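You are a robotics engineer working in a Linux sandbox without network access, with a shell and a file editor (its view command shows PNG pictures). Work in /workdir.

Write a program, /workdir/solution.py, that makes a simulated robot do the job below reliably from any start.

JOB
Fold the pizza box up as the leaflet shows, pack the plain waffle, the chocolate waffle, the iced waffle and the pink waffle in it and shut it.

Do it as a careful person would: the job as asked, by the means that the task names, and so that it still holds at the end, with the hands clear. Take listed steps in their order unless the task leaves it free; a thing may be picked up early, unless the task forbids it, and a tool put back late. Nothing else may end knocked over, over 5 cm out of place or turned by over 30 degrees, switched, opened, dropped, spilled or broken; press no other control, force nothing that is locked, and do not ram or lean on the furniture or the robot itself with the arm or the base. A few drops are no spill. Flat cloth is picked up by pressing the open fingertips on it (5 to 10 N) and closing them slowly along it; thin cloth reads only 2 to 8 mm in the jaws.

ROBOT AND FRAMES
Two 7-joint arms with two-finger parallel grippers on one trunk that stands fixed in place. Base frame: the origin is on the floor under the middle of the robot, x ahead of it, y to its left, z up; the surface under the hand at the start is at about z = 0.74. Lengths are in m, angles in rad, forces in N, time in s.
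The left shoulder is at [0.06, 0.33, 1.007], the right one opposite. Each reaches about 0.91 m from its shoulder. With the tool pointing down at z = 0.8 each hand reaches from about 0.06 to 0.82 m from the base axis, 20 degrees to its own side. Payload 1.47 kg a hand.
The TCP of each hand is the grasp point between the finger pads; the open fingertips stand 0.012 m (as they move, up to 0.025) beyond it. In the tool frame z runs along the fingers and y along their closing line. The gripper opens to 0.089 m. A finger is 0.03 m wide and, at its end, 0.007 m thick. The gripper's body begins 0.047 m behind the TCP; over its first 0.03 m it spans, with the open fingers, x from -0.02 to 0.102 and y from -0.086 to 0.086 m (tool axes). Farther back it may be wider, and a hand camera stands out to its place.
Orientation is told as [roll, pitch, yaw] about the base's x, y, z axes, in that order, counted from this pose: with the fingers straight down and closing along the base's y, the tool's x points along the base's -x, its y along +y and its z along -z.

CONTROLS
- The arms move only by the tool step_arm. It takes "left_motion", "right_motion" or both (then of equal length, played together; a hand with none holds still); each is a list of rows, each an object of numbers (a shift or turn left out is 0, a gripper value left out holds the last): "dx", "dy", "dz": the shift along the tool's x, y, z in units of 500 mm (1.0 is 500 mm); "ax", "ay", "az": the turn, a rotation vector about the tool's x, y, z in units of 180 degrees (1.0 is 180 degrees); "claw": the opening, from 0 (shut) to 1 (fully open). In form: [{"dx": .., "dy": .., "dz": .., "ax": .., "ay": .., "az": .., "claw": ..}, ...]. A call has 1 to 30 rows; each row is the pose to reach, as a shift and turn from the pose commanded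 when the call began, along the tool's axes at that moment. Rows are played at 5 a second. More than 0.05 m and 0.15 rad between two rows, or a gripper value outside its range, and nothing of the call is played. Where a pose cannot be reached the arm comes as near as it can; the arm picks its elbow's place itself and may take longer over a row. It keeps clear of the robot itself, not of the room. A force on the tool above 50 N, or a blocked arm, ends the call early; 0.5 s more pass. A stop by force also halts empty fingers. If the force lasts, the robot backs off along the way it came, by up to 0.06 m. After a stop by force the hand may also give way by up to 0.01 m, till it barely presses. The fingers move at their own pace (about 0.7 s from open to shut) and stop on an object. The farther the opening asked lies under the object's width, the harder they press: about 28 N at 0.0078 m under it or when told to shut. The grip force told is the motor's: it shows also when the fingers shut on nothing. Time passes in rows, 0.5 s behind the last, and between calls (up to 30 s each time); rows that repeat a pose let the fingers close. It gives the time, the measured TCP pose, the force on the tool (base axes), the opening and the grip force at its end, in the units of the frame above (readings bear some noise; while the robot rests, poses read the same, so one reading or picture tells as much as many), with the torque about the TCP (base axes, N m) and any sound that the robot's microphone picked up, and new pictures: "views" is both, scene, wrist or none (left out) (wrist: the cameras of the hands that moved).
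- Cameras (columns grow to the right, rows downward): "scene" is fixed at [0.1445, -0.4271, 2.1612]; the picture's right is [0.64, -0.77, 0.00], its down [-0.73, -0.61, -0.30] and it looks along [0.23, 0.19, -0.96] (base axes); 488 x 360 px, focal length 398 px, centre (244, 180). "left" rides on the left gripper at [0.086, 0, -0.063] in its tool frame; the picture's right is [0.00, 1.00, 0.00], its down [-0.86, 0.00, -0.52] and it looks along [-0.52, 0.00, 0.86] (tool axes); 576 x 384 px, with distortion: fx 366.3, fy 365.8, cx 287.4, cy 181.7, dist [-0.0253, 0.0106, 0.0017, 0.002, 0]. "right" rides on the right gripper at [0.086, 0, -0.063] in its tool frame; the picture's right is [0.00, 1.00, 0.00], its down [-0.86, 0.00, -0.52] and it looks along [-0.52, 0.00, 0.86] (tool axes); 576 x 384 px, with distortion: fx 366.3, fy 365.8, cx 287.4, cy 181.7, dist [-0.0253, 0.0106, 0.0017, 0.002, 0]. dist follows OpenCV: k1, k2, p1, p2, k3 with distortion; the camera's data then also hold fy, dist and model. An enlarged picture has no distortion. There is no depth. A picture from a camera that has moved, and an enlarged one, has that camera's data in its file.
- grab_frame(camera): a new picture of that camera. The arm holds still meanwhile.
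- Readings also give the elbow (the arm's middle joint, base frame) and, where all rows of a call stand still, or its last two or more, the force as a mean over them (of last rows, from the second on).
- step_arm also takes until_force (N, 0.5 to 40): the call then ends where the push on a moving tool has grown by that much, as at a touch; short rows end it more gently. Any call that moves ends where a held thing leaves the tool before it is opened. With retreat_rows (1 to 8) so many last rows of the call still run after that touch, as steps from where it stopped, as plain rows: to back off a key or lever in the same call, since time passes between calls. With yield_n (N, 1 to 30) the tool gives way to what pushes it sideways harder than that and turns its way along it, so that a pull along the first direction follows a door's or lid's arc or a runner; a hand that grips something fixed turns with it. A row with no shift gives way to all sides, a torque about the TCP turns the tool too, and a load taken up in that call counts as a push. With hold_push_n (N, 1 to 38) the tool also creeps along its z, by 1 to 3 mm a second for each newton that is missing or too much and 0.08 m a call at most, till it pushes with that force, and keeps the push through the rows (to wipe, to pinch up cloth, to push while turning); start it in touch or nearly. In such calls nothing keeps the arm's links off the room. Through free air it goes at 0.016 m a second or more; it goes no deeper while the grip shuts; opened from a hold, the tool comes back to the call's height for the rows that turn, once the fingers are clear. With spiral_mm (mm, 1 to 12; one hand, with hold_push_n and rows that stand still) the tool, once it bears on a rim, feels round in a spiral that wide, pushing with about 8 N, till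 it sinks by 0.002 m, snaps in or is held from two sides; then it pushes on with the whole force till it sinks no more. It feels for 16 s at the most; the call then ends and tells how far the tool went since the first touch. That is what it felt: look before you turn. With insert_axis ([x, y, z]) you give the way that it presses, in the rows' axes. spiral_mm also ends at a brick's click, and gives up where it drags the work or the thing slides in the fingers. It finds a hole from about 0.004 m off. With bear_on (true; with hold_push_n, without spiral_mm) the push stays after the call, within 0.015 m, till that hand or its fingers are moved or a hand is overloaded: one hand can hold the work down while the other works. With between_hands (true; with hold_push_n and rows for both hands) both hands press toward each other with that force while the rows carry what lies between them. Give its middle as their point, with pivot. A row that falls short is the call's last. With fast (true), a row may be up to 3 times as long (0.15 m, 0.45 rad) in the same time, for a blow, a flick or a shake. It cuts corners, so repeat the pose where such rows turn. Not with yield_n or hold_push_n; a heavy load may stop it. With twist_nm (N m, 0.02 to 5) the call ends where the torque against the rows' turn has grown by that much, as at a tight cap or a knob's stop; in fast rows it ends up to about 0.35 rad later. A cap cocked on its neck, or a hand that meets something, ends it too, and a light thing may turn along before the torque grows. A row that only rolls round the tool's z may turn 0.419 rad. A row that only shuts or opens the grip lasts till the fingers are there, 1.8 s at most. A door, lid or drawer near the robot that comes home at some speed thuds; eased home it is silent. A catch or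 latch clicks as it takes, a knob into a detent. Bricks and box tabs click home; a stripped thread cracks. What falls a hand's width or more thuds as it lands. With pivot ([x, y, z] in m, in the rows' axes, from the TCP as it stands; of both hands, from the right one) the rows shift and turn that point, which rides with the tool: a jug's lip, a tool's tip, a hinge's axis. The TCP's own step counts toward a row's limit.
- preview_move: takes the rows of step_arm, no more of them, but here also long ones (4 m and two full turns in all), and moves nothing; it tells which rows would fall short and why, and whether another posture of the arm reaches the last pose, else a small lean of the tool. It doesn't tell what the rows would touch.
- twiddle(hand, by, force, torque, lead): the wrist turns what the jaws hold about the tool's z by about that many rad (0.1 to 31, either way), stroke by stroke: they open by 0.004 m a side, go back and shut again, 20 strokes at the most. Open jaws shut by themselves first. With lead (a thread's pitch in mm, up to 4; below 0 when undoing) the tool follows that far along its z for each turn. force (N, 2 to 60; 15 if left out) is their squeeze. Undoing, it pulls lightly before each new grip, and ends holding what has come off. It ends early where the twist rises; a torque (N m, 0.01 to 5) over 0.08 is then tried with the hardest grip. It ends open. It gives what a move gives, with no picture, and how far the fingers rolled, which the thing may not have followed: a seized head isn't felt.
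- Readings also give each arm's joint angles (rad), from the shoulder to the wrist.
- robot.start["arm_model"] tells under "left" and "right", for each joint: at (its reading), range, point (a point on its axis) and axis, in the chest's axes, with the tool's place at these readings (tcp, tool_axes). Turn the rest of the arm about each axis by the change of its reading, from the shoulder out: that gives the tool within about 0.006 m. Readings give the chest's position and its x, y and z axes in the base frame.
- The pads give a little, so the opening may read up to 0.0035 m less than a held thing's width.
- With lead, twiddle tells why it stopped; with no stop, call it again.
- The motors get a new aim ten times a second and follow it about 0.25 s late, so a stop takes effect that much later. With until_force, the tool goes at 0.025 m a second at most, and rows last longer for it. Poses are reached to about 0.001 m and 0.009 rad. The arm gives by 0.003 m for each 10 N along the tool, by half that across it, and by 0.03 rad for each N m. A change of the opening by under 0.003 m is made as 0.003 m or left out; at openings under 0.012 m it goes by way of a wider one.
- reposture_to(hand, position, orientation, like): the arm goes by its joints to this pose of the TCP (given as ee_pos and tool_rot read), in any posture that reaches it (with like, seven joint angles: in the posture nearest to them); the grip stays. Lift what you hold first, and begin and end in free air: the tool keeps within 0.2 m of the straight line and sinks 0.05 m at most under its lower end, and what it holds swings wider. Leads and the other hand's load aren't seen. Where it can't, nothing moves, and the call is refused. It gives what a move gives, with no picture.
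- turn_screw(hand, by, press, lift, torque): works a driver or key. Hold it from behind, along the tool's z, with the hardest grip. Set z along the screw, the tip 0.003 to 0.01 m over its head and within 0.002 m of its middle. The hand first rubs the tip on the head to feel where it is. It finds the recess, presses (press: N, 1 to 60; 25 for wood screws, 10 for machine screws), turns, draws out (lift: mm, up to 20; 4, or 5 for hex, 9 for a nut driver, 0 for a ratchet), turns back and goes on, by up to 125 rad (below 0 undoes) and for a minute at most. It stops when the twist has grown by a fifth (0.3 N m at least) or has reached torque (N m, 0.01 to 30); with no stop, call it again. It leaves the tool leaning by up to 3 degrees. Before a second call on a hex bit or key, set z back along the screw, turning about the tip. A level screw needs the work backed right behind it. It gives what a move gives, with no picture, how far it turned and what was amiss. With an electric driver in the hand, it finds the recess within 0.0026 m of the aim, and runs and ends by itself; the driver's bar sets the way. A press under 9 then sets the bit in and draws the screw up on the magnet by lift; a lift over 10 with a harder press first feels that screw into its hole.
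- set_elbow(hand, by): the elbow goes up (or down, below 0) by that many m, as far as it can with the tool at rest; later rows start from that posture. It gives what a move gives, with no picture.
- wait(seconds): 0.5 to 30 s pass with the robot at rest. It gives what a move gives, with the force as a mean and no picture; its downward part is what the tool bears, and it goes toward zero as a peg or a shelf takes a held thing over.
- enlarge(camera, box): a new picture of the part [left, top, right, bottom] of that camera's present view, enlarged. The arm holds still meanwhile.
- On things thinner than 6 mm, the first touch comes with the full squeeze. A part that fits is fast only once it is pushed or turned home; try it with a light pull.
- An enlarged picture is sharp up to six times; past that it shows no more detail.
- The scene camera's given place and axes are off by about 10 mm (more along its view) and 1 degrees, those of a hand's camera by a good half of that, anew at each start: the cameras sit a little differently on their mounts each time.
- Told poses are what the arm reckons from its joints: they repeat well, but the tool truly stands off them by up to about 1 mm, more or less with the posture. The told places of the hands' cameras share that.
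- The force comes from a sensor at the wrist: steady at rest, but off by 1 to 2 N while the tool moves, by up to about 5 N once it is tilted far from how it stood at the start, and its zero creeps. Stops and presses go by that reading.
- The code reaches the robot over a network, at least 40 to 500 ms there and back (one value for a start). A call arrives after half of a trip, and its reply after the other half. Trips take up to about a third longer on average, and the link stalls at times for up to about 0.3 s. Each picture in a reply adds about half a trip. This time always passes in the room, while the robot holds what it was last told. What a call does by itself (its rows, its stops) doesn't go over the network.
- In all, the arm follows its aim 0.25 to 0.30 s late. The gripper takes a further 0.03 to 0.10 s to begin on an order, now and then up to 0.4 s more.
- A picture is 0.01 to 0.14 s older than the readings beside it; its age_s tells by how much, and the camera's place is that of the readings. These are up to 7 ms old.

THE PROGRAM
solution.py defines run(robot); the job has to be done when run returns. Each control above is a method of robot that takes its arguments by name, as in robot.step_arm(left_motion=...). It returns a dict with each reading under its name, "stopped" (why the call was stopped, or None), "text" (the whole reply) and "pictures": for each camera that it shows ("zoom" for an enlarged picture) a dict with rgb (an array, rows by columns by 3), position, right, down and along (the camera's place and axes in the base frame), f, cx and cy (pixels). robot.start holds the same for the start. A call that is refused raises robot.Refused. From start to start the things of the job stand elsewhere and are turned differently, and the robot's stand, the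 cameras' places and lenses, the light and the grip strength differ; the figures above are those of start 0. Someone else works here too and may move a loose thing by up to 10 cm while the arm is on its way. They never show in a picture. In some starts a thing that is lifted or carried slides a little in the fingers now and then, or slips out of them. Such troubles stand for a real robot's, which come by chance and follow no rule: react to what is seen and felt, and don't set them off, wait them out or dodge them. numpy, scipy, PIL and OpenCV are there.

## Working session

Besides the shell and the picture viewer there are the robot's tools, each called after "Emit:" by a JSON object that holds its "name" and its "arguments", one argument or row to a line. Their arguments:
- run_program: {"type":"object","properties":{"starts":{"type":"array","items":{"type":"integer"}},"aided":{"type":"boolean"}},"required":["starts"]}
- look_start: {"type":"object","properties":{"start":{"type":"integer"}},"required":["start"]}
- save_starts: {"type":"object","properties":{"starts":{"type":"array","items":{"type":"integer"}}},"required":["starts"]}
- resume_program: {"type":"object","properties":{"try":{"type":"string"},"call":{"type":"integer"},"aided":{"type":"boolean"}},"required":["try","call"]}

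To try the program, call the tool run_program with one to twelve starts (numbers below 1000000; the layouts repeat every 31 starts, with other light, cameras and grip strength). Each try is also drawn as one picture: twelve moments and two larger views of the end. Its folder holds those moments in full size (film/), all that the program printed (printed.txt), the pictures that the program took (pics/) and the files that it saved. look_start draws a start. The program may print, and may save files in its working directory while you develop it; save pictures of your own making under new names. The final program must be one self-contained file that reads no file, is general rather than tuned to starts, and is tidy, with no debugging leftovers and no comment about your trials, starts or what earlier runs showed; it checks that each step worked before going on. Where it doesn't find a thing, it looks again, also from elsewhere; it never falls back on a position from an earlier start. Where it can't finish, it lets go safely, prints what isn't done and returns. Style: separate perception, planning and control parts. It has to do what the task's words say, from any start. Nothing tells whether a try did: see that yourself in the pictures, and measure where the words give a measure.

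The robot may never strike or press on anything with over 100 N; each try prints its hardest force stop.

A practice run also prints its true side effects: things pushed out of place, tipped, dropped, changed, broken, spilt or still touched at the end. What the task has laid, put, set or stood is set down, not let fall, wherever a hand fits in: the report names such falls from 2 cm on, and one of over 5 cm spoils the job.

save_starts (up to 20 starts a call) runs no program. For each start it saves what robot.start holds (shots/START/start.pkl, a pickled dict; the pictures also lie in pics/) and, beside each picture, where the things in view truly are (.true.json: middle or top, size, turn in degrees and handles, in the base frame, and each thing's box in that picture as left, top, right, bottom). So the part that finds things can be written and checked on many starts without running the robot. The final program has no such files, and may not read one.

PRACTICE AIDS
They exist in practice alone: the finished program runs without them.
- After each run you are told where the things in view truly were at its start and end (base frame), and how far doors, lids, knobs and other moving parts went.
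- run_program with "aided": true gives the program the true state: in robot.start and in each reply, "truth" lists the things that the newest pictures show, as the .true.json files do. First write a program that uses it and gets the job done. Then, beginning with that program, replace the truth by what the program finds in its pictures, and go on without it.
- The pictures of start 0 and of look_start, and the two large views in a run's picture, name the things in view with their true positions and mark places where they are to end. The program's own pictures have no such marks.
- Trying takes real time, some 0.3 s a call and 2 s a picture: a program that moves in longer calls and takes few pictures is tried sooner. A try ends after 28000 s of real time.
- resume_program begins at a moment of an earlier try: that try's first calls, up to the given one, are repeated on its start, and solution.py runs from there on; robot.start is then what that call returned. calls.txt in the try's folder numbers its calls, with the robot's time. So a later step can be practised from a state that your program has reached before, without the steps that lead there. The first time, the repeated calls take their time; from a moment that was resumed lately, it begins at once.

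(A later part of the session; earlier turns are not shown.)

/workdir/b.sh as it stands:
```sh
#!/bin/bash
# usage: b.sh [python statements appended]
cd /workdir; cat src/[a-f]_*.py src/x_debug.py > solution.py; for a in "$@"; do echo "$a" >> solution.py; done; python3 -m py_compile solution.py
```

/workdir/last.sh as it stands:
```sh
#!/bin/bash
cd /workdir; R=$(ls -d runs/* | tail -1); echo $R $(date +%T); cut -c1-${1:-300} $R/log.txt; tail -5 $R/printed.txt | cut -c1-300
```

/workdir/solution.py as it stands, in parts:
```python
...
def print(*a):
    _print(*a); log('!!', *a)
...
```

```bash
cd /workdir; ./last.sh 170 | head -30; R=$(ls -d runs/* | tail -1); cut -c1-250 $R/joints.txt | head -24; ./b.sh "RESUME='/workdir/runs/078_start1062/state_4.pkl'" "UNTIL=4"
```

```text
runs/083_start1059 09:03:06
== 11 call 292 t=0 
  slide [568.   22.3   0.1] [569. -40.   7.] pinch near
  #302 fit right [567.9 -43.7   6.9] agr 0.71 err [-1.1  0.5 -0.1]
  #304 fit right [568.2 -44.1   6.7] agr 0.59 err [-0.8 -0.  -0.3]
  #308 press left 18 -> 18.0 dz 0.2 [ 1.2 -1.  18. ]
  #309 fit right [568.3 -44.4   6.8] agr 0.47 err [-0.8 -0.4 -0.2]
  play lid form 0 margin [25.]
   #312 jump
    #317 [ 0. -0. -1.] [ -1.  -1. -11.] [-1. -1. 22.] [ 1.7 -0.8  0.2] BW=90 LID=6 FL=37
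  #323 fit right [567.5 -45.1   7.3] agr 0.63 err [-1.4  1.1  0.3]
  took lid True | FL=48
end 701.2 FL=48
293 step_arm 638 | [553, 463, 1104] [0.1, -0.1, -0.4, 1.8, 0.1, 1.1, -0.3] gap 0.0 sq 22.3 F [0, 0, 0] | [466, -3, 863] [1.6, 0.5, -1.0, 2.0, 0.5, 0.9, -1.2] gap 37.2 sq 0.1 F [0, 1, 0]
294 step_arm 641 | [553, 463, 1104] [0.1, -0.1, -0.4, 1.8, 0.1, 1.1, -0.3] gap 0.0 sq 21.9 F [0, -1, 0] | [466, -3, 800] [1.5, 0.6, -0.9, 2.0, 0.6, 0.8, -1.3] gap 36.9 sq 0.0 F [0, 1, 0]
295 step_arm 643 | [553, 464, 1104] [0.1, -0.1, -0.4, 1.8, 0.1, 1.1, -0.3] gap 0.0 sq 22.1 F [0, -1, 0] | [465, -3, 793] [1.5, 0.6, -0.9, 2.0, 0.6, 0.8, -1.3] gap 36.9 sq 0.1 F [0, 1, 0]
296 step_arm 644 | [553, 464, 1104] [0.1, -0.1, -0.4, 1.8, 0.1, 1.1, -0.3] gap 0.0 sq 22.1 F [0, -1, 0] | [465, -3, 793] [1.5, 0.6, -0.9, 2.0, 0.6, 0.8, -1.3] gap 2.7 sq 24.1 F [0, 1, 0]
297 step_arm 647 | [553, 463, 1104] [0.1, -0.1, -0.4, 1.8, 0.1, 1.1, -0.3] gap 0.0 sq 21.7 F [0, -1, 0] | [470, -78, 793] [1.4, 0.5, -0.9, 2.2, 0.6, 0.7, -1.5] gap 2.7 sq 24.9 F [0, 1, 0]
298 step_arm 648 | [553, 464, 1104] [0.1, -0.1, -0.4, 1.8, 0.1, 1.1, -0.3] gap 0.0 sq 22.0 F [0, -1, 0] | [470, -78, 793] [1.4, 0.5, -0.9, 2.2, 0.6, 0.7, -1.6] gap 36.0 sq 0.1 F [0, 1, 0]
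299 step_arm 649 | [553, 464, 1104] [0.1, -0.1, -0.4, 1.8, 0.1, 1.1, -0.3] gap 0.0 sq 21.5 F [0, -1, 0] | [471, -77, 800] [1.4, 0.5, -0.9, 2.2, 0.6, 0.8, -1.5] gap 36.0 sq 0.0 F [0, 1, 0]
300 step_arm 651 | [553, 463, 1104] [0.1, -0.1, -0.4, 1.8, 0.1, 1.1, -0.3] gap 0.0 sq 21.7 F [0, -1, 0] | [470, -78, 870] [1.6, 0.3, -1.1, 2.1, 0.4, 0.9, -1.4] gap 36.0 sq 0.2 F [0, 1, 0]
301 step_arm 655 | [553, 463, 1104] [0.1, -0.1, -0.4, 1.8, 0.1, 1.1, -0.3] gap 0.0 sq 22.1 F [0, -1, 0] | [533, -165, 1023] [1.0, -0.4, -0.7, 2.4, -0.3, 0.5, 0.5] gap 0.0 sq 22.7 F [0, 1, 1]
303 step_arm 659 | [566, -23, 834] [0.5, 0.5, 0.0, 1.9, 0.6, 0.6, 0.1] gap 0.0 sq 22.2 F [1, -1, 0] | [530, -153, 1024] [1.0, -0.3, -0.7, 2.4, -0.3, 0.5, 0.5] gap 0.0 sq 22.4 F [0, 1, 1]
305 step_arm 662 | [566, -24, 771] [0.5, 0.6, 0.1, 1.8, 0.7, 0.5, 0.0] gap 0.0 sq 22.0 F [1, -1, 0] | [530, -153, 1024] [1.0, -0.3, -0.7, 2.4, -0.3, 0.5, 0.5] gap 0.0 sq 22.8 F [0, 1, 1]
306 step_arm 664 | [567, -24, 766] [0.5, 0.6, 0.1, 1.8, 0.7, 0.5, 0.0] gap 0.0 sq 21.7 F [1, -1, 11] | [530, -153, 1024] [1.0, -0.3, -0.7, 2.4, -0.3, 0.5, 0.5] gap 0.0 sq 22.6 F [0, 1, 1]
307 step_arm 666 | [567, -24, 766] [0.5, 0.6, 0.1, 1.8, 0.7, 0.5, 0.0] gap 0.0 sq 22.0 F [2, -2, 16] | [530, -153, 1024] [1.0, -0.3, -0.7, 2.4, -0.3, 0.5, 0.5] gap 0.0 sq 22.6 F [0, 1, 1]
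308 step_arm 667 | [567, -24, 765] [0.5, 0.6, 0.1, 1.8, 0.7, 0.5, 0.0] gap 0.0 sq 21.6 F [1, -1, 18] | [530, -153, 1024] [1.0, -0.3, -0.7, 2.4, -0.3, 0.5, 0.5] gap 0.0 sq 22.8 F [0, 1, 1]
310 step_arm 670 | [567, -24, 765] [0.5, 0.6, 0.1, 1.8, 0.7, 0.5, 0.0] gap 0.0 sq 21.6 F [1, -1, 18] | [616, -438, 848] [2.2, -0.8, -2.3, 1.6, -0.2, 1.1, -0.2] gap 49.6 sq 0.0 F [0, 1, 0]
311 step_arm 672 | [567, -24, 765] [0.5, 0.6, 0.1, 1.8, 0.7, 0.5, 0.0] gap 0.0 sq 22.4 F [1, -1, 18] | [615, -438, 1010] [2.2, -0.6, -2.2, 1.4, -0.2, 1.5, -0.2] gap 49.6 sq 0.1 F [0, 1, 0]
312 reposture_to 675 | [567, -24, 765] [0.5, 0.6, 0.1, 1.8, 0.7, 0.5, 0.0] gap 0.0 sq 21.8 F [1, -1, 18] | [615, -438, 1010] [-0.4, 0.4, 0.1, 1.3, 0.3, 1.5, -0.5] gap 49.6 sq 0.1 F [0, 1, 1]
313 step_arm 677 | [567, -24, 765] [0.5, 0.6, 0.1, 1.8, 0.7, 0.5, 0.0] gap 0.0 sq 22.3 F [2, -1, 18] | [615, -438, 849] [-0.4, 0.6, 0.1, 1.6, 0.3, 1.1, -0.6] gap 49.6 sq 0.0 F [0, 1, 0]
314 step_arm 678 | [567, -24, 765] [0.5, 0.6, 0.1, 1.8, 0.7, 0.5, 0.0] gap 0.0 sq 22.5 F [1, -1, 18] | [613, -425, 811] [-0.4, 0.6, 0.1, 1.7, 0.3, 1.0, -0.6] gap 49.6 sq 0.2 F [0, 1, 0]
315 step_arm 680 | [567, -25, 765] [0.5, 0.6, 0.1, 1.8, 0.7, 0.5, 0.0] gap 0.0 sq 21.9 F [1, -2, 18] | [612, -409, 774] [-0.4, 0.6, 0.1, 1.7, 0.3, 0.9, -0.6] gap 2.7 sq 25.1 F [0, 4, 0]
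316 step_arm 688 | [567, -25, 767] [0.5, 0.6, 0.1, 1.8, 0.7, 0.5, 0.0] gap 0.0 sq 21.9 F [1, -2, 20] | [580, -139, 1016] [0.5, 0.5, 0.1, 1.3, -0.7, 1.7, 0.6] gap 2.7 sq 25.0 F [-3, 0, -10]
317 step_arm 690 | [568, -25, 768] [0.5, 0.6, 0.1, 1.8, 0.7, 0.5, 0.0] gap 0.0 sq 21.1 F [0, 0, 23] | [575, -100, 1015] [0.6, 0.7, 0.1, 1.1, -0.7, 1.9, 0.6] gap 3.2 sq 25.5 F [1, -1, -11]
318 step_arm 692 | [567, -26, 765] [0.5, 0.7, 0.1, 1.8, 0.7, 0.5, 0.0] gap 0.0 sq 21.8 F [1, -3, 18] | [605, -348, 923] [-0.1, 0.3, 0.0, 1.8, -0.1, 1.0, -0.1] gap 3.2 sq 25.0 F [-1, 8, -5]
319 step_arm 696 | [567, -26, 765] [0.5, 0.7, 0.1, 1.8, 0.7, 0.5, 0.0] gap 0.0 sq 22.0 F [2, -4, 17] | [604, -348, 979] [-0.0, 0.2, 0.0, 1.7, -0.1, 1.2, -0.1] gap 48.8 sq 0.1 F [0, 1, 0]
```

Emit:
{"name": "resume_program", "arguments": {
  "try": "078_start1062",
  "call": 131,
  "aided": true
}}

```text
start 1062: the program ran to its end; ended at 403 s after 25 calls; force stops 0; side effects: none; picture: runs/084_start1062/film.png
truly, at the start (base frame, m): pizza box middle [0.593, -0.136, 0.741], turned 173.0 degrees; plain waffle middle [0.555, 0.138, 0.757], turned -86.0 degrees; pizza box inside top [0.593, -0.138, 0.743], turned 173.0 degrees; chocolate waffle middle [0.554, 0.226, 0.757], turned -91.0 degrees; iced waffle middle [0.68, 0.14, 0.757], turned -93.0 degrees; pink waffle middle [0.679, 0.228, 0.757], turned -87.0 degrees; pizza box right side middle [0.468, -0.12, 0.741], turned to 0.0 degrees (shut 90.0, open 0.0); pizza box right back ear middle [0.452, -0.249, 0.741], turned to 0.0 degrees (shut 90.0, open 0.0); pizza box right front ear middle [0.485, 0.011, 0.741], turned to -0.0 degrees (shut 90.0, open 0.0); pizza box back wall middle [0.576, -0.266, 0.741], turned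 to -0.0 degrees (shut 90.0, open 0.0); pizza box front wall middle [0.61, -0.006, 0.741], turned to -0.0 degrees (shut 90.0, open 0.0); pizza box right lid wing middle [0.445, -0.379, 0.741], turned to 0.0 degrees (shut 90.0, open 0.0); pizza box wall top middle [0.613, 0.021, 0.741], turned to 0.0 degrees (shut 90.0, open 0.0); pizza box inner wall middle [0.617, 0.047, 0.741], turned to 0.0 degrees (shut 90.0, open 0.0); waffle board middle [0.617, 0.183, 0.744], turned -89.0 degrees; pizza box lid middle [0.56, -0.39, 0.741], turned to 0.0 degrees (shut 90.0, open 0.0)
truly, at the end (base frame, m): pizza box middle [0.46, -0.22, 0.741], turned 179.0 degrees; plain waffle middle [0.555, 0.138, 0.757], turned -86.0 degrees; pizza box inside top [0.46, -0.222, 0.743], turned 179.0 degrees; chocolate waffle middle [0.554, 0.226, 0.757], turned -91.0 degrees; iced waffle middle [0.68, 0.14, 0.757], turned -93.0 degrees; pink waffle middle [0.679, 0.228, 0.757], turned -87.0 degrees; pizza box back wall middle [0.457, -0.351, 0.742], turned to 0.0 degrees (shut 90.0, open 0.0); pizza box right back ear middle [0.339, -0.341, 0.766], turned to -39.7 degrees (shut 90.0, open 0.0); pizza box left back ear middle [0.576, -0.346, 0.765], turned to -40.0 degrees (shut 90.0, open 0.0); pizza box right side middle [0.359, -0.218, 0.766], turned to 91.4 degrees (shut 90.0, open 0.0); pizza box left side middle [0.562, -0.222, 0.766], turned to 89.9 degrees (shut 90.0, open 0.0); pizza box wall top middle [0.462, -0.116, 0.79], turned to 87.5 degrees (shut 90.0, open 0.0); pizza box lid middle [0.455, -0.476, 0.741], turned to -0.0 degrees (shut 90.0, open 0.0); pizza box inner wall middle [0.462, -0.12, 0.766], turned to 91.6 degrees (shut 90.0, open 0.0); pizza box front wall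 middle [0.462, -0.113, 0.766], turned to 89.4 degrees (shut 90.0, open 0.0); pizza box left front ear middle [0.535, -0.118, 0.766], turned to 89.6 degrees (shut 90.0, open 0.0)
truly, parts that move: pizza box right side turns from 90 (shut) to 0 (open) degrees: 0 at the start, 0 to 161.6 on the way, 91.4 at the end; pizza box right back ear turns from 90 (shut) to 0 (open) degrees: 0 at the start, -78.9 to 0 on the way, -39.7 at the end; pizza box right front ear turns from 90 (shut) to 0 (open) degrees: -0 at the start, -78.9 to 94 on the way, 89.6 at the end; pizza box back wall turns from 90 (shut) to 0 (open) degrees: -0 at the start, -0 to 0.1 on the way, 0 at the end; pizza box front wall turns from 90 (shut) to 0 (open) degrees: -0 at the start, -0.1 to 90.6 on the way, 89.4 at the end; pizza box right lid wing turns from 90 (shut) to 0 (open) degrees: 0 at the start, 0 to 0 on the way, 0 at the end; pizza box wall top turns from 90 (shut) to 0 (open) degrees: 0 at the start, 0 to 97 on the way, 87.5 at the end; pizza box inner wall turns from 90 (shut) to 0 (open) degrees: 0 at the start, 0 to 108.2 on the way, 91.6 at the end
```

```bash
cd /workdir; ./last.sh 170 | head -40
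```

```text
runs/084_start1062 09:11:51
== 4 call 131 t=0 
  #133 fit left [ 459.9 -224.9   -1.1] agr 0.60 err [ 0.  -3.9 -0.1]
  #137 press right 31 -> 28.6 dz -1.0 [-0.3  0.3 31. ]
  #138 fit left [ 459.2 -224.7   -1.4] agr 0.66 err [-0.7 -3.7 -0.4]
  play front wall form 0 margin [32.6]
    #141 [-0. 18.  2.] [-1. 22.  4.] [ -0. -12.  31.] [0.7 3.7 0.4] fB=-40 nB=-40
    edge 3.9
    #142 [ 0. 14. 13.] [ 1. 10. 12.] [ 0. -8. 31.] [0.7 3.7 0.4] fB=-40 nB=-40 WT=14 IW=51
    #144 [-0.  3. -2.] [-1.  2. -1.] [ 0. -1. 30.] [0.7 3.7 0.4] fB=-40 nB=-40 FW=28 WT=12 IW=39
    #145 [-0.  3.  2.] [0. 1. 2.] [ 0. -1. 30.] [0.7 3.7 0.4] fB=-40 nB=-40 WT=13 IW=42
    #146 [-0.  9. 20.] [-0.  5. 17.] [-0. -4. 30.] [0.7 3.7 0.4] fB=-40 nB=-40 WT=28 IW=46
    #147 [ 0.  0. 13.] [-0. -1.  9.] [-0.  0. 31.] [0.7 3.7 0.4] fB=-40 nB=-40 IW=39
    #148 [-0. -6.  1.] [-1. -3.  4.] [-2.  4. 32.] [0.7 3.7 0.4] fB=-40 nB=-40 WT=97 IW=62
    #149 [  0. -22.  -6.] [ -1. -17.  -3.] [ 0. 13. 24.] [0.7 4.7 0.4] fB=-40 nB=-40 WT=72 IW=108
   #151 note: heard: click, click
    #151 [ 0.  0. 20.] [-0.  0. 18.] [ 0.  0. 29.] [0.7 4.7 0.4] fB=-40 nB=-40
  #156 fit left [ 461.  -221.9   -1.4] agr 0.71 err [ 1.1 -1.9 -0.4]
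  took front wall True | fB=-40 nB=-40
end 402.4 fB=-40 nB=-40
```

```bash
cd /workdir; ls runs | tail -4; ./b.sh; tail -3 solution.py; cp -r src tmp/src_0915; python3 -c "
print({k:1085+k for k in (1,13,15,17,18,19,20,22,23,26,27,30)}, 1085%31)"
```

```text
081_start1071
082_start1071
083_start1059
084_start1062
        log(_tb.format_exc()[-900:])
    finally:
        log('end', SPY.t, SPY.angles())
{1: 1086, 13: 1098, 15: 1100, 17: 1102, 18: 1103, 19: 1104, 20: 1105, 22: 1107, 23: 1108, 26: 1111, 27: 1112, 30: 1115} 0
```

Emit:
{"name": "run_program", "arguments": {
  "starts": [1086,1098,1100,1102,1103,1104,1105,1107,1108,1111,1112,1115],
  "aided": true
}}

```text
start 1086: the program ran to its end; ended at 1019 s after 430 calls; force stops 0; side effects: none; picture: runs/085_start1086/film.png
truly, at the start (base frame, m): pizza box middle [0.472, -0.236, 0.741], turned -166.0 degrees; plain waffle middle [0.605, 0.126, 0.757], turned 36.0 degrees; pizza box inside top [0.472, -0.237, 0.743], turned -166.0 degrees; chocolate waffle middle [0.531, 0.078, 0.757], turned 31.0 degrees; iced waffle middle [0.537, 0.23, 0.757], turned 29.0 degrees; pink waffle middle [0.463, 0.182, 0.757], turned 35.0 degrees; pizza box left side middle [0.594, -0.206, 0.741], turned to 0.0 degrees (shut 90.0, open 0.0); pizza box leaflet middle [0.783, -0.3, 0.873], turned -79.0 degrees; pizza box left back ear middle [0.624, -0.332, 0.741], turned to 0.0 degrees (shut 90.0, open 0.0); pizza box left front ear middle [0.562, -0.077, 0.741], turned to -0.0 degrees (shut 90.0, open 0.0); pizza box back wall middle [0.503, -0.363, 0.741], turned to -0.0 degrees (shut 90.0, open 0.0); pizza box front wall middle [0.441, -0.108, 0.741], turned to -0.0 degrees (shut 90.0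, open 0.0); pizza box wall top middle [0.434, -0.082, 0.741], turned to 0.0 degrees (shut 90.0, open 0.0); pizza box inner wall middle [0.428, -0.056, 0.741], turned to 0.0 degrees (shut 90.0, open 0.0); pizza box right side middle [0.35, -0.265, 0.741], turned to 0.0 degrees (shut 90.0, open 0.0); waffle board middle [0.534, 0.154, 0.744], turned 33.0 degrees
truly, at the end (base frame, m): pizza box middle [0.386, -0.118, 0.741], turned -173.0 degrees; pizza box inside top [0.387, -0.12, 0.743], turned -173.0 degrees; pizza box back wall middle [0.399, -0.225, 0.766], turned to 87.4 degrees (shut 90.0, open 0.0); pizza box left back ear middle [0.472, -0.212, 0.765], turned to 89.4 degrees (shut 90.0, open 0.0); pizza box leaflet middle [0.783, -0.3, 0.873], turned -79.0 degrees; pizza box lid middle [0.387, -0.125, 0.79], turned to 92.5 degrees (shut 90.0, open 0.0)
truly, parts that move: pizza box left side turns from 90 (shut) to 0 (open) degrees: 0 at the start, 0 to 161.5 on the way, 90.1 at the end; pizza box left back ear turns from 90 (shut) to 0 (open) degrees: 0 at the start, -78.9 to 170.2 on the way, 89.4 at the end; pizza box left front ear turns from 90 (shut) to 0 (open) degrees: -0 at the start, -78.9 to 167.3 on the way, 89.6 at the end; pizza box back wall turns from 90 (shut) to 0 (open) degrees: -0 at the start, -0 to 90.5 on the way, 87.4 at the end; pizza box front wall turns from 90 (shut) to 0 (open) degrees: -0 at the start, -0 to 90.6 on the way, 89.4 at the end; pizza box wall top turns from 90 (shut) to 0 (open) degrees: 0 at the start, 0 to 96.3 on the way, 86 at the end; pizza box inner wall turns from 90 (shut) to 0 (open) degrees: 0 at the start, 0 to 108 on the way, 93.1 at the end; pizza box right side turns from 90 (shut) to 0 (open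) degrees: 0 at the start, 0 to 161.7 on the way, 89.8 at the end

start 1098: the program ran to its end; ended at 883 s after 418 calls; force stops 0; side effects: none; picture: runs/085_start1098/film.png
truly, at the start (base frame, m): pizza box middle [0.59, -0.16, 0.741], turned 155.0 degrees; plain waffle middle [0.808, 0.105, 0.757], turned -8.0 degrees; pizza box inside top [0.59, -0.162, 0.743], turned 155.0 degrees; chocolate waffle middle [0.721, 0.121, 0.757], turned -13.0 degrees; iced waffle middle [0.831, 0.228, 0.757], turned -15.0 degrees; pink waffle middle [0.745, 0.244, 0.757], turned -9.0 degrees; pizza box back wall middle [0.534, -0.278, 0.741], turned to -0.0 degrees (shut 90.0, open 0.0); pizza box left back ear middle [0.648, -0.332, 0.741], turned to 0.0 degrees (shut 90.0, open 0.0); pizza box left side middle [0.704, -0.214, 0.741], turned to 0.0 degrees (shut 90.0, open 0.0); pizza box lid middle [0.48, -0.392, 0.741], turned to 0.0 degrees (shut 90.0, open 0.0); pizza box left lid wing middle [0.584, -0.445, 0.741], turned to 0.0 degrees (shut 90.0, open 0.0); pizza box right back ear middle [0.421, -0.224, 0.741], turned to 0.0 degrees (shut 90.0, open 0.0); pizza box right side middle [0.477, -0.106, 0.741], turned to 0.0 degrees (shut 90.0, open 0.0); pizza box front wall middle [0.647, -0.042, 0.741], turned to -0.0 degrees (shut 90.0, open 0.0); pizza box left front ear middle [0.761, -0.095, 0.741], turned to -0.0 degrees (shut 90.0, open 0.0); pizza box right lid wing middle [0.374, -0.345, 0.741], turned to 0.0 degrees (shut 90.0, open 0.0)
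truly, at the end (base frame, m): pizza box inside top [0.503, -0.015, 0.743], turned -173.0 degrees
truly, parts that move: pizza box back wall turns from 90 (shut) to 0 (open) degrees: -0 at the start, -0 to 90.5 on the way, 87.4 at the end; pizza box left back ear turns from 90 (shut) to 0 (open) degrees: 0 at the start, -78.9 to 171 on the way, 89.4 at the end; pizza box left side turns from 90 (shut) to 0 (open) degrees: 0 at the start, 0 to 161.6 on the way, 89.8 at the end; pizza box lid turns from 90 (shut) to 0 (open) degrees: 0 at the start, -2.3 to 92.3 on the way, 92.3 at the end; pizza box left lid wing turns from 90 (shut) to 0 (open) degrees: 0 at the start, 0 to 172 on the way, 98 at the end; pizza box right back ear turns from 90 (shut) to 0 (open) degrees: 0 at the start, -78.9 to 170 on the way, 89.4 at the end; pizza box right side turns from 90 (shut) to 0 (open) degrees: 0 at the start, 0 to 161.6 on the way, 90.1 at the end; pizza box front wall turns from 90 (shut) to 0 (open) degrees: -0 at the start, -0 to 90.8 on the way, 89.4 at the end

start 1100: the program ran to its end; ended at 849 s after 397 calls; force stops 0; side effects: none; picture: runs/085_start1100/film.png
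truly, at the start (base frame, m): pizza box middle [0.642, -0.12, 0.741], turned -176.0 degrees; plain waffle middle [0.72, 0.236, 0.757], turned 94.0 degrees; pizza box inside top [0.642, -0.121, 0.743], turned -176.0 degrees; chocolate waffle middle [0.721, 0.148, 0.757], turned 89.0 degrees; iced waffle middle [0.595, 0.234, 0.757], turned 87.0 degrees; pink waffle middle [0.596, 0.146, 0.757], turned 93.0 degrees; pizza box right side middle [0.517, -0.129, 0.741], turned to 0.0 degrees (shut 90.0, open 0.0); pizza box right front ear middle [0.507, 0.003, 0.741], turned to -0.0 degrees (shut 90.0, open 0.0); pizza box right back ear middle [0.527, -0.259, 0.741], turned to 0.0 degrees (shut 90.0, open 0.0); waffle board middle [0.658, 0.191, 0.744], turned 91.0 degrees; pizza box front wall middle [0.632, 0.011, 0.741], turned to -0.0 degrees (shut 90.0, open 0.0); pizza box back wall middle [0.652, -0.25, 0.741], turned to -0.0 degrees (shut 90.0, open 0.0); pizza box wall top middle [0.63, 0.038, 0.741], turned to 0.0 degrees (shut 90.0, open 0.0); pizza box inner wall middle [0.628, 0.065, 0.741], turned to 0.0 degrees (shut 90.0, open 0.0); pizza box right lid wing middle [0.547, -0.387, 0.741], turned to 0.0 degrees (shut 90.0, open 0.0); pizza box left side middle [0.768, -0.11, 0.741], turned to 0.0 degrees (shut 90.0, open 0.0)
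truly, at the end (base frame, m): pizza box middle [0.504, -0.055, 0.741], turned -173.0 degrees; pizza box inside top [0.504, -0.057, 0.743], turned -173.0 degrees; pizza box back wall middle [0.517, -0.162, 0.766], turned to 87.4 degrees (shut 90.0, open 0.0)
truly, parts that move: pizza box right side turns from 90 (shut) to 0 (open) degrees: 0 at the start, 0 to 161.7 on the way, 89.7 at the end; pizza box right front ear turns from 90 (shut) to 0 (open) degrees: -0 at the start, -78.9 to 166.9 on the way, 89.6 at the end; pizza box right back ear turns from 90 (shut) to 0 (open) degrees: 0 at the start, -78.9 to 170.4 on the way, 89.4 at the end; pizza box front wall turns from 90 (shut) to 0 (open) degrees: -0 at the start, -0 to 90.8 on the way, 89.4 at the end; pizza box back wall turns from 90 (shut) to 0 (open) degrees: -0 at the start, -0.2 to 90.5 on the way, 87.4 at the end; pizza box wall top turns from 90 (shut) to 0 (open) degrees: 0 at the start, 0 to 96.6 on the way, 87.2 at the end; pizza box inner wall turns from 90 (shut) to 0 (open) degrees: 0 at the start, 0 to 107.5 on the way, 92 at the end; pizza box right lid wing turns from 90 (shut) to 0 (open) degrees: 0 at the start, 0 to 172 on the way, 95.5 at the end

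start 1102: the program ran to its end; ended at 1122 s after 495 calls; force stops 0; side effects: none; picture: runs/085_start1102/film.png
truly, at the start (base frame, m): pizza box middle [0.42, -0.226, 0.741], turned 159.0 degrees; plain waffle middle [0.571, 0.113, 0.757], turned -82.0 degrees; pizza box inside top [0.419, -0.228, 0.743], turned 159.0 degrees; chocolate waffle middle [0.563, 0.2, 0.757], turned -87.0 degrees; iced waffle middle [0.696, 0.124, 0.757], turned -89.0 degrees; pink waffle middle [0.688, 0.212, 0.757], turned -83.0 degrees; pizza box left side middle [0.537, -0.272, 0.741], turned to 0.0 degrees (shut 90.0, open 0.0); pizza box leaflet middle [0.755, -0.184, 0.873], turned -97.0 degrees; pizza box left back ear middle [0.489, -0.393, 0.741], turned to 0.0 degrees (shut 90.0, open 0.0); pizza box left front ear middle [0.585, -0.149, 0.741], turned to -0.0 degrees (shut 90.0, open 0.0); pizza box back wall middle [0.372, -0.348, 0.741], turned to -0.0 degrees (shut 90.0, open 0.0); pizza box front wall middle [0.467, -0.105, 0.741], turned to -0.0 degrees (shut 90.0, open 0.0); pizza box wall top middle [0.477, -0.079, 0.741], turned to 0.0 degrees (shut 90.0, open 0.0); pizza box left lid wing middle [0.433, -0.51, 0.741], turned to 0.0 degrees (shut 90.0, open 0.0); pizza box inner wall middle [0.487, -0.054, 0.741], turned to 0.0 degrees (shut 90.0, open 0.0); waffle board middle [0.629, 0.162, 0.744], turned -85.0 degrees
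truly, at the end (base frame, m): pizza box middle [0.368, 0.045, 0.741], turned -180.0 degrees
truly, parts that move: pizza box left side turns from 90 (shut) to 0 (open) degrees: 0 at the start, 0 to 162 on the way, 90 at the end; pizza box left back ear turns from 90 (shut) to 0 (open) degrees: 0 at the start, -78.9 to 168.5 on the way, 89.4 at the end; pizza box left front ear turns from 90 (shut) to 0 (open) degrees: -0 at the start, -78.9 to 163.2 on the way, 89.6 at the end; pizza box back wall turns from 90 (shut) to 0 (open) degrees: -0 at the start, -0.2 to 90.5 on the way, 87.4 at the end; pizza box front wall turns from 90 (shut) to 0 (open) degrees: -0 at the start, -0 to 90.6 on the way, 89.4 at the end; pizza box wall top turns from 90 (shut) to 0 (open) degrees: 0 at the start, 0 to 96.4 on the way, 85.8 at the end; pizza box left lid wing turns from 90 (shut) to 0 (open) degrees: 0 at the start, 0 to 172 on the way, 98 at the end; pizza box inner wall turns from 90 (shut) to 0 (open) degrees: 0 at the start, 0 to 108.3 on the way, 93.4 at the end
trying again: the iced waffle isn't where it was
trying again: the iced waffle isn't where it was

start 1103: the program ran to its end; ended at 938 s after 442 calls; force stops 0; side effects: none; picture: runs/085_start1103/film.png
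truly, at the start (base frame, m): pizza box middle [0.653, -0.196, 0.741], turned 166.0 degrees; plain waffle middle [0.626, 0.147, 0.757], turned 19.0 degrees; pizza box inside top [0.652, -0.198, 0.743], turned 166.0 degrees; chocolate waffle middle [0.541, 0.122, 0.757], turned 14.0 degrees; iced waffle middle [0.591, 0.267, 0.757], turned 12.0 degrees; pink waffle middle [0.506, 0.242, 0.757], turned 18.0 degrees; waffle board middle [0.566, 0.195, 0.744], turned 16.0 degrees; pizza box right side middle [0.531, -0.166, 0.741], turned to 0.0 degrees (shut 90.0, open 0.0); pizza box right back ear middle [0.499, -0.292, 0.741], turned to 0.0 degrees (shut 90.0, open 0.0); pizza box right front ear middle [0.563, -0.037, 0.741], turned to -0.0 degrees (shut 90.0, open 0.0); pizza box right lid wing middle [0.477, -0.42, 0.741], turned to 0.0 degrees (shut 90.0, open 0.0); pizza box back wall middle [0.621, -0.323, 0.741], turned to -0.0 degrees (shut 90.0, open 0.0); pizza box front wall middle [0.684, -0.069, 0.741], turned to -0.0 degrees (shut 90.0, open 0.0); pizza box inner wall middle [0.697, -0.017, 0.741], turned to 0.0 degrees (shut 90.0, open 0.0)
truly, at the end (base frame, m): pizza box middle [0.504, -0.096, 0.741], turned -166.0 degrees; pizza box inside top [0.504, -0.098, 0.743], turned -166.0 degrees; pizza box back wall middle [0.53, -0.201, 0.766], turned to 87.5 degrees (shut 90.0, open 0.0)
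truly, parts that move: pizza box right side turns from 90 (shut) to 0 (open) degrees: 0 at the start, 0 to 161.8 on the way, 90.2 at the end; pizza box right back ear turns from 90 (shut) to 0 (open) degrees: 0 at the start, -78.9 to 169.8 on the way, 89.4 at the end; pizza box right front ear turns from 90 (shut) to 0 (open) degrees: -0 at the start, -78.9 to 165.8 on the way, 89.6 at the end; pizza box right lid wing turns from 90 (shut) to 0 (open) degrees: 0 at the start, 0 to 172 on the way, 95.1 at the end; pizza box back wall turns from 90 (shut) to 0 (open) degrees: -0 at the start, -0.1 to 90.5 on the way, 87.5 at the end; pizza box front wall turns from 90 (shut) to 0 (open) degrees: -0 at the start, -0 to 91 on the way, 89.4 at the end; pizza box inner wall turns from 90 (shut) to 0 (open) degrees: 0 at the start, 0 to 108.2 on the way, 93 at the end; pizza box lid turns from 90 (shut) to 0 (open) degrees: 0 at the start, -0.9 to 93.7 on the way, 93.7 at the end
trying again: a finger met something beside the chocolate waffle

start 1104: the program ran to its end; ended at 944 s after 387 calls; force stops 0; side effects: none; picture: runs/085_start1104/film.png
truly, at the start (base frame, m): pizza box middle [0.563, -0.231, 0.741], turned 167.0 degrees; plain waffle middle [0.648, 0.186, 0.757], turned -168.0 degrees; pizza box inside top [0.563, -0.232, 0.743], turned 167.0 degrees; chocolate waffle middle [0.735, 0.2, 0.757], turned -173.0 degrees; iced waffle middle [0.667, 0.063, 0.757], turned -175.0 degrees; pink waffle middle [0.754, 0.076, 0.757], turned -169.0 degrees; pizza box right side middle [0.441, -0.202, 0.741], turned to 0.0 degrees (shut 90.0, open 0.0); pizza box right front ear middle [0.47, -0.073, 0.741], turned to -0.0 degrees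 (shut 90.0, open 0.0); pizza box right back ear middle [0.412, -0.329, 0.741], turned to 0.0 degrees (shut 90.0, open 0.0); pizza box front wall middle [0.592, -0.103, 0.741], turned to -0.0 degrees (shut 90.0, open 0.0); pizza box wall top middle [0.598, -0.076, 0.741], turned to -0.0 degrees (shut 90.0, open 0.0); pizza box inner wall middle [0.604, -0.05, 0.741], turned to 0.0 degrees (shut 90.0, open 0.0); pizza box back wall middle [0.534, -0.358, 0.741], turned to -0.0 degrees (shut 90.0, open 0.0); pizza box left side middle [0.686, -0.259, 0.741], turned to 0.0 degrees (shut 90.0, open 0.0); pizza box left front ear middle [0.715, -0.13, 0.741], turned to -0.0 degrees (shut 90.0, open 0.0); pizza box right lid wing middle [0.392, -0.458, 0.741], turned to 0.0 degrees (shut 90.0, open 0.0)
truly, at the end (base frame, m): pizza box inside top [0.504, -0.037, 0.743], turned -173.0 degrees; pizza box back wall middle [0.517, -0.142, 0.766], turned to 87.4 degrees (shut 90.0, open 0.0)
truly, parts that move: pizza box right side turns from 90 (shut) to 0 (open) degrees: 0 at the start, 0 to 161.6 on the way, 90.1 at the end; pizza box right front ear turns from 90 (shut) to 0 (open) degrees: -0 at the start, -78.9 to 167.4 on the way, 89.6 at the end; pizza box right back ear turns from 90 (shut) to 0 (open) degrees: 0 at the start, -78.9 to 171 on the way, 89.4 at the end; pizza box front wall turns from 90 (shut) to 0 (open) degrees: -0 at the start, -0 to 90.6 on the way, 89.4 at the end; pizza box wall top turns from 90 (shut) to 0 (open) degrees: -0 at the start, -0 to 96.6 on the way, 86.4 at the end; pizza box inner wall turns from 90 (shut) to 0 (open) degrees: 0 at the start, 0 to 108 on the way, 92.7 at the end; pizza box back wall turns from 90 (shut)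 to 0 (open) degrees: -0 at the start, -0 to 90.5 on the way, 87.4 at the end; pizza box left side turns from 90 (shut) to 0 (open) degrees: 0 at the start, 0 to 161.5 on the way, 89.8 at the end

start 1105: the program ran to its end; ended at 915 s after 398 calls; force stops 0; side effects: none; picture: runs/085_start1105/film.png
truly, at the start (base frame, m): pizza box middle [0.45, -0.22, 0.741], turned -178.0 degrees; plain waffle middle [0.689, 0.23, 0.757], turned 129.0 degrees; pizza box inside top [0.45, -0.221, 0.743], turned -178.0 degrees; chocolate waffle middle [0.741, 0.159, 0.757], turned 124.0 degrees; iced waffle middle [0.588, 0.157, 0.757], turned 122.0 degrees; pink waffle middle [0.64, 0.085, 0.757], turned 128.0 degrees; pizza box front wall middle [0.444, -0.089, 0.741], turned to -0.0 degrees (shut 90.0, open 0.0); pizza box wall top middle [0.443, -0.062, 0.741], turned to 0.0 degrees (shut 90.0, open 0.0); pizza box inner wall middle [0.442, -0.035, 0.741], turned to 0.0 degrees (shut 90.0, open 0.0); pizza box left front ear middle [0.569, -0.082, 0.741], turned to -0.0 degrees (shut 90.0, open 0.0); pizza box right front ear middle [0.318, -0.093, 0.741], turned to -0.0 degrees (shut 90.0, open 0.0); pizza box left side middle [0.575, -0.214, 0.741], turned to 0.0 degrees (shut 90.0, open 0.0); pizza box right side middle [0.324, -0.225, 0.741], turned to 0.0 degrees (shut 90.0, open 0.0); pizza box back wall middle [0.455, -0.35, 0.741], turned to -0.0 degrees (shut 90.0, open 0.0); pizza box left back ear middle [0.581, -0.344, 0.741], turned to 0.0 degrees (shut 90.0, open 0.0); pizza box right back ear middle [0.33, -0.355, 0.741], turned to 0.0 degrees (shut 90.0, open 0.0)
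truly, at the end (base frame, m): pizza box middle [0.415, -0.017, 0.741], turned -173.0 degrees; pizza box inside top [0.415, -0.018, 0.743], turned -173.0 degrees
truly, parts that move: pizza box front wall turns from 90 (shut) to 0 (open) degrees: -0 at the start, -0 to 90.8 on the way, 89.4 at the end; pizza box wall top turns from 90 (shut) to 0 (open) degrees: 0 at the start, 0 to 96.5 on the way, 86.6 at the end; pizza box inner wall turns from 90 (shut) to 0 (open) degrees: 0 at the start, 0 to 108.3 on the way, 92.5 at the end; pizza box left front ear turns from 90 (shut) to 0 (open) degrees: -0 at the start, -78.9 to 165.3 on the way, 89.6 at the end; pizza box right front ear turns from 90 (shut) to 0 (open) degrees: -0 at the start, -78.9 to 166.2 on the way, 89.6 at the end; pizza box left side turns from 90 (shut) to 0 (open) degrees: 0 at the start, 0 to 161.5 on the way, 89.8 at the end; pizza box right side turns from 90 (shut) to 0 (open) degrees: 0 at the start, 0 to 161.4 on the way, 90.2 at the end; pizza box back wall turns from 90 (shut) to 0 (open) degrees: -0 at the start, -0.1 to 90.5 on the way, 87.4 at the end

start 1107: the program ran to its end; ended at 839 s after 372 calls; force stops 0; side effects: none; picture: runs/085_start1107/film.png
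truly, at the start (base frame, m): pizza box middle [0.625, -0.095, 0.741], turned 175.0 degrees; plain waffle middle [0.737, 0.297, 0.757], turned 69.0 degrees; pizza box inside top [0.624, -0.096, 0.743], turned 175.0 degrees; chocolate waffle middle [0.702, 0.217, 0.757], turned 64.0 degrees; iced waffle middle [0.623, 0.347, 0.757], turned 62.0 degrees; pink waffle middle [0.587, 0.267, 0.757], turned 68.0 degrees; pizza box right side middle [0.499, -0.085, 0.741], turned to 0.0 degrees (shut 90.0, open 0.0); pizza box right back ear middle [0.489, -0.214, 0.741], turned to 0.0 degrees (shut 90.0, open 0.0); pizza box right front ear middle [0.51, 0.047, 0.741], turned to -0.0 degrees (shut 90.0, open 0.0); pizza box back wall middle [0.614, -0.225, 0.741], turned to -0.0 degrees (shut 90.0, open 0.0); pizza box front wall middle [0.635, 0.036, 0.741], turned to -0.0 degrees (shut 90.0, open 0.0); pizza box wall top middle [0.637, 0.063, 0.741], turned to 0.0 degrees (shut 90.0, open 0.0); pizza box right lid wing middle [0.488, -0.344, 0.741], turned to 0.0 degrees (shut 90.0, open 0.0); pizza box inner wall middle [0.64, 0.09, 0.741], turned to 0.0 degrees (shut 90.0, open 0.0); pizza box left side middle [0.75, -0.105, 0.741], turned to 0.0 degrees (shut 90.0, open 0.0); pizza box lid middle [0.604, -0.35, 0.741], turned to 0.0 degrees (shut 90.0, open 0.0)
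truly, at the end (base frame, m): pizza box middle [0.473, -0.018, 0.741], turned -167.0 degrees; pizza box inside top [0.473, -0.019, 0.743], turned -167.0 degrees; waffle board middle [0.662, 0.282, 0.744], turned 66.0 degrees
truly, parts that move: pizza box right side turns from 90 (shut) to 0 (open) degrees: 0 at the start, 0 to 161.6 on the way, 89.7 at the end; pizza box right back ear turns from 90 (shut) to 0 (open) degrees: 0 at the start, -78.9 to 168.7 on the way, 89.4 at the end; pizza box right front ear turns from 90 (shut) to 0 (open) degrees: -0 at the start, -78.9 to 164.7 on the way, 89.6 at the end; pizza box back wall turns from 90 (shut) to 0 (open) degrees: -0 at the start, -0.1 to 90.5 on the way, 87.4 at the end; pizza box front wall turns from 90 (shut) to 0 (open) degrees: -0 at the start, -0.1 to 90.5 on the way, 89.4 at the end; pizza box wall top turns from 90 (shut) to 0 (open) degrees: 0 at the start, 0 to 96.3 on the way, 87.7 at the end; pizza box right lid wing turns from 90 (shut) to 0 (open) degrees: 0 at the start, 0 to 172 on the way, 96 at the end; pizza box inner wall turns from 90 (shut) to 0 (open) degrees: 0 at the start, 0 to 108 on the way, 91.4 at the end

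start 1108: the program ran to its end; ended at 858 s after 396 calls; force stops 0; side effects: none; picture: runs/085_start1108/film.png
truly, at the start (base frame, m): pizza box middle [0.487, -0.165, 0.741], turned -158.0 degrees; plain waffle middle [0.453, 0.318, 0.757], turned 179.0 degrees; pizza box inside top [0.487, -0.166, 0.743], turned -158.0 degrees; chocolate waffle middle [0.541, 0.312, 0.757], turned 174.0 degrees; iced waffle middle [0.445, 0.193, 0.757], turned 172.0 degrees; pink waffle middle [0.532, 0.187, 0.757], turned 178.0 degrees; pizza box front wall middle [0.438, -0.043, 0.741], turned to -0.0 degrees (shut 90.0, open 0.0); pizza box wall top middle [0.428, -0.018, 0.741], turned to 0.0 degrees (shut 90.0, open 0.0); pizza box right front ear middle [0.321, -0.088, 0.741], turned to -0.0 degrees (shut 90.0, open 0.0); pizza box inner wall middle [0.418, 0.007, 0.741], turned to 0.0 degrees (shut 90.0, open 0.0); pizza box right side middle [0.37, -0.211, 0.741], turned to 0.0 degrees (shut 90.0, open 0.0); pizza box left front ear middle [0.554, 0.005, 0.741], turned to -0.0 degrees (shut 90.0, open 0.0); pizza box left side middle [0.603, -0.118, 0.741], turned to 0.0 degrees (shut 90.0, open 0.0); pizza box back wall middle [0.535, -0.286, 0.741], turned to -0.0 degrees (shut 90.0, open 0.0); pizza box right back ear middle [0.418, -0.332, 0.741], turned to 0.0 degrees (shut 90.0, open 0.0); pizza box left back ear middle [0.651, -0.239, 0.741], turned to 0.0 degrees (shut 90.0, open 0.0)
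truly, at the end (base frame, m): pizza box inside top [0.43, -0.116, 0.743], turned -166.0 degrees; pizza box back wall middle [0.456, -0.219, 0.766], turned to 87.4 degrees (shut 90.0, open 0.0); waffle board middle [0.493, 0.252, 0.744], turned 176.0 degrees; pizza box lid middle [0.432, -0.122, 0.788], turned to 93.3 degrees (shut 90.0, open 0.0)
truly, parts that move: pizza box front wall turns from 90 (shut) to 0 (open) degrees: -0 at the start, -0 to 90.6 on the way, 89.4 at the end; pizza box wall top turns from 90 (shut) to 0 (open) degrees: 0 at the start, 0 to 96.1 on the way, 86.2 at the end; pizza box right front ear turns from 90 (shut) to 0 (open) degrees: -0 at the start, -78.9 to 166.3 on the way, 89.6 at the end; pizza box inner wall turns from 90 (shut) to 0 (open) degrees: 0 at the start, 0 to 107.7 on the way, 92.9 at the end; pizza box right side turns from 90 (shut) to 0 (open) degrees: 0 at the start, 0 to 161.7 on the way, 89.9 at the end; pizza box left front ear turns from 90 (shut) to 0 (open) degrees: -0 at the start, -78.9 to 164.3 on the way, 89.6 at the end; pizza box left side turns from 90 (shut) to 0 (open) degrees: 0 at the start, 0 to 161.4 on the way, 89.8 at the end; pizza box back wall turns from 90 (shut) to 0 (open) degrees: -0 at the start, -0.2 to 90.5 on the way, 87.4 at the end

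start 1111: the program ran to its end; ended at 1042 s after 430 calls; force stops 0; side effects: none; picture: runs/085_start1111/film.png
truly, at the start (base frame, m): pizza box middle [0.523, -0.247, 0.741], turned -164.0 degrees; plain waffle middle [0.533, 0.082, 0.757], turned -10.0 degrees; pizza box inside top [0.524, -0.248, 0.743], turned -164.0 degrees; chocolate waffle middle [0.447, 0.101, 0.757], turned -15.0 degrees; iced waffle middle [0.56, 0.204, 0.757], turned -17.0 degrees; pink waffle middle [0.475, 0.223, 0.757], turned -11.0 degrees; waffle board middle [0.504, 0.152, 0.744], turned -13.0 degrees; pizza box front wall middle [0.488, -0.121, 0.741], turned to -0.0 degrees (shut 90.0, open 0.0); pizza box right front ear middle [0.367, -0.153, 0.741], turned to -0.0 degrees (shut 90.0, open 0.0); pizza box wall top middle [0.481, -0.094, 0.741], turned to 0.0 degrees (shut 90.0, open 0.0); pizza box inner wall middle [0.474, -0.068, 0.741], turned to 0.0 degrees (shut 90.0, open 0.0); pizza box right side middle [0.402, -0.28, 0.741], turned to 0.0 degrees (shut 90.0, open 0.0); pizza box left front ear middle [0.609, -0.086, 0.741], turned to -0.0 degrees (shut 90.0, open 0.0); pizza box left side middle [0.644, -0.213, 0.741], turned to 0.0 degrees (shut 90.0, open 0.0); pizza box right back ear middle [0.437, -0.406, 0.741], turned to 0.0 degrees (shut 90.0, open 0.0); pizza box back wall middle [0.558, -0.373, 0.741], turned to -0.0 degrees (shut 90.0, open 0.0)
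truly, at the end (base frame, m): pizza box inside top [0.454, -0.159, 0.743], turned 173.0 degrees; pizza box back wall middle [0.441, -0.264, 0.766], turned to 87.5 degrees (shut 90.0, open 0.0); pizza box lid middle [0.454, -0.164, 0.787], turned to 94.1 degrees (shut 90.0, open 0.0); pizza box left lid wing middle [0.548, -0.173, 0.768], turned to 98.1 degrees (shut 90.0, open 0.0); pizza box left side middle [0.555, -0.17, 0.766], turned to 89.9 degrees (shut 90.0, open 0.0); pizza box right lid wing middle [0.36, -0.15, 0.768], turned to 96.3 degrees (shut 90.0, open 0.0)
truly, parts that move: pizza box front wall turns from 90 (shut) to 0 (open) degrees: -0 at the start, -0 to 90.9 on the way, 89.4 at the end; pizza box right front ear turns from 90 (shut) to 0 (open) degrees: -0 at the start, -78.9 to 163.2 on the way, 89.6 at the end; pizza box wall top turns from 90 (shut) to 0 (open) degrees: 0 at the start, 0 to 96.4 on the way, 86.4 at the end; pizza box inner wall turns from 90 (shut) to 0 (open) degrees: 0 at the start, 0 to 108.3 on the way, 92.7 at the end; pizza box right side turns from 90 (shut) to 0 (open) degrees: 0 at the start, 0 to 161.6 on the way, 90.4 at the end; pizza box left front ear turns from 90 (shut) to 0 (open) degrees: -0 at the start, -78.9 to 166.4 on the way, 89.6 at the end; pizza box left side turns from 90 (shut) to 0 (open) degrees: 0 at the start, 0 to 161.6 on the way, 89.9 at the end; pizza box right back ear turns from 90 (shut) to 0 (open) degrees: 0 at the start, -78.9 to 171.4 on the way, 89.4 at the end

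start 1112: the program ran to its end; ended at 957 s after 439 calls; force stops 0; side effects: none; picture: runs/085_start1112/film.png
truly, at the start (base frame, m): pizza box middle [0.426, -0.229, 0.741], turned -173.0 degrees; plain waffle middle [0.554, 0.193, 0.757], turned 113.0 degrees; pizza box inside top [0.426, -0.231, 0.743], turned -173.0 degrees; chocolate waffle middle [0.585, 0.111, 0.757], turned 108.0 degrees; iced waffle middle [0.437, 0.15, 0.757], turned 106.0 degrees; pink waffle middle [0.467, 0.067, 0.757], turned 112.0 degrees; waffle board middle [0.511, 0.13, 0.744], turned 110.0 degrees; pizza box front wall middle [0.411, -0.099, 0.741], turned to -0.0 degrees (shut 90.0, open 0.0); pizza box wall top middle [0.408, -0.072, 0.741], turned to 0.0 degrees (shut 90.0, open 0.0); pizza box inner wall middle [0.405, -0.045, 0.741], turned to 0.0 degrees (shut 90.0, open 0.0); pizza box left side middle [0.551, -0.215, 0.741], turned to 0.0 degrees (shut 90.0, open 0.0); pizza box left front ear middle [0.535, -0.083, 0.741], turned to -0.0 degrees (shut 90.0, open 0.0); pizza box right side middle [0.301, -0.243, 0.741], turned to 0.0 degrees (shut 90.0, open 0.0); pizza box right front ear middle [0.286, -0.112, 0.741], turned to -0.0 degrees (shut 90.0, open 0.0); pizza box back wall middle [0.441, -0.359, 0.741], turned to -0.0 degrees (shut 90.0, open 0.0); pizza box left back ear middle [0.565, -0.344, 0.741], turned to 0.0 degrees (shut 90.0, open 0.0)
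truly, at the end (base frame, m): pizza box middle [0.369, -0.158, 0.741], turned -166.0 degrees; pizza box inside top [0.369, -0.16, 0.743], turned -166.0 degrees; pizza box back wall middle [0.395, -0.263, 0.766], turned to 87.4 degrees (shut 90.0, open 0.0); pizza box lid middle [0.37, -0.165, 0.789], turned to 92.7 degrees (shut 90.0, open 0.0); pizza box leaflet middle [0.793, -0.348, 0.873], turned -80.0 degrees; pizza box left lid wing middle [0.461, -0.139, 0.77], turned to 97.3 degrees (shut 90.0, open 0.0); pizza box left side middle [0.467, -0.133, 0.766], turned to 90.0 degrees (shut 90.0, open 0.0); pizza box right lid wing middle [0.277, -0.185, 0.77], turned to 95.7 degrees (shut 90.0, open 0.0)
truly, parts that move: pizza box front wall turns from 90 (shut) to 0 (open) degrees: -0 at the start, -0 to 90.9 on the way, 89.4 at the end; pizza box wall top turns from 90 (shut) to 0 (open) degrees: 0 at the start, 0 to 96.8 on the way, 86.6 at the end; pizza box inner wall turns from 90 (shut) to 0 (open) degrees: 0 at the start, 0 to 107.5 on the way, 92.6 at the end; pizza box left side turns from 90 (shut) to 0 (open) degrees: 0 at the start, 0 to 161.6 on the way, 90 at the end; pizza box left front ear turns from 90 (shut) to 0 (open) degrees: -0 at the start, -78.9 to 167.8 on the way, 89.6 at the end; pizza box right side turns from 90 (shut) to 0 (open) degrees: 0 at the start, 0 to 161.6 on the way, 89.8 at the end; pizza box right front ear turns from 90 (shut) to 0 (open) degrees: -0 at the start, -78.9 to 166.2 on the way, 89.6 at the end; pizza box back wall turns from 90 (shut) to 0 (open) degrees: -0 at the start, -0 to 90.5 on the way, 87.4 at the end

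start 1115: the program ran to its end; ended at 929 s after 396 calls; force stops 0; side effects: none; picture: runs/085_start1115/film.png
truly, at the start (base frame, m): pizza box middle [0.46, -0.209, 0.741], turned -179.0 degrees; plain waffle middle [0.736, 0.215, 0.757], turned 87.0 degrees; pizza box inside top [0.46, -0.211, 0.743], turned -179.0 degrees; chocolate waffle middle [0.726, 0.127, 0.757], turned 82.0 degrees; iced waffle middle [0.611, 0.228, 0.757], turned 80.0 degrees; pink waffle middle [0.602, 0.141, 0.757], turned 86.0 degrees; pizza box front wall middle [0.457, -0.078, 0.741], turned to -0.0 degrees (shut 90.0, open 0.0); pizza box left side middle [0.585, -0.207, 0.741], turned to 0.0 degrees (shut 90.0, open 0.0); pizza box wall top middle [0.456, -0.051, 0.741], turned to 0.0 degrees (shut 90.0, open 0.0); pizza box left front ear middle [0.582, -0.074, 0.741], turned to -0.0 degrees (shut 90.0, open 0.0); pizza box inner wall middle [0.456, -0.024, 0.741], turned to 0.0 degrees (shut 90.0, open 0.0); pizza box right side middle [0.334, -0.212, 0.741], turned to 0.0 degrees (shut 90.0, open 0.0); waffle board middle [0.669, 0.178, 0.744], turned 84.0 degrees; pizza box right front ear middle [0.331, -0.079, 0.741], turned to -0.0 degrees (shut 90.0, open 0.0); pizza box back wall middle [0.462, -0.34, 0.741], turned to -0.0 degrees (shut 90.0, open 0.0); pizza box left back ear middle [0.588, -0.337, 0.741], turned to 0.0 degrees (shut 90.0, open 0.0)
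truly, at the end (base frame, m): pizza box middle [0.42, -0.038, 0.741], turned -173.0 degrees; pizza box inside top [0.42, -0.04, 0.743], turned -173.0 degrees; pizza box back wall middle [0.434, -0.145, 0.766], turned to 87.4 degrees (shut 90.0, open 0.0)
truly, parts that move: pizza box front wall turns from 90 (shut) to 0 (open) degrees: -0 at the start, -0 to 90.7 on the way, 89.4 at the end; pizza box left side turns from 90 (shut) to 0 (open) degrees: 0 at the start, 0 to 161.5 on the way, 89.8 at the end; pizza box wall top turns from 90 (shut) to 0 (open) degrees: 0 at the start, 0 to 96.4 on the way, 86.6 at the end; pizza box left front ear turns from 90 (shut) to 0 (open) degrees: -0 at the start, -78.9 to 166.4 on the way, 89.6 at the end; pizza box inner wall turns from 90 (shut) to 0 (open) degrees: 0 at the start, 0 to 108.1 on the way, 92.6 at the end; pizza box right side turns from 90 (shut) to 0 (open) degrees: 0 at the start, 0 to 161.7 on the way, 90 at the end; pizza box right front ear turns from 90 (shut) to 0 (open) degrees: -0 at the start, -78.9 to 166.2 on the way, 89.6 at the end; pizza box back wall turns from 90 (shut) to 0 (open) degrees: -0 at the start, -0.3 to 90.5 on the way, 87.4 at the end
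```

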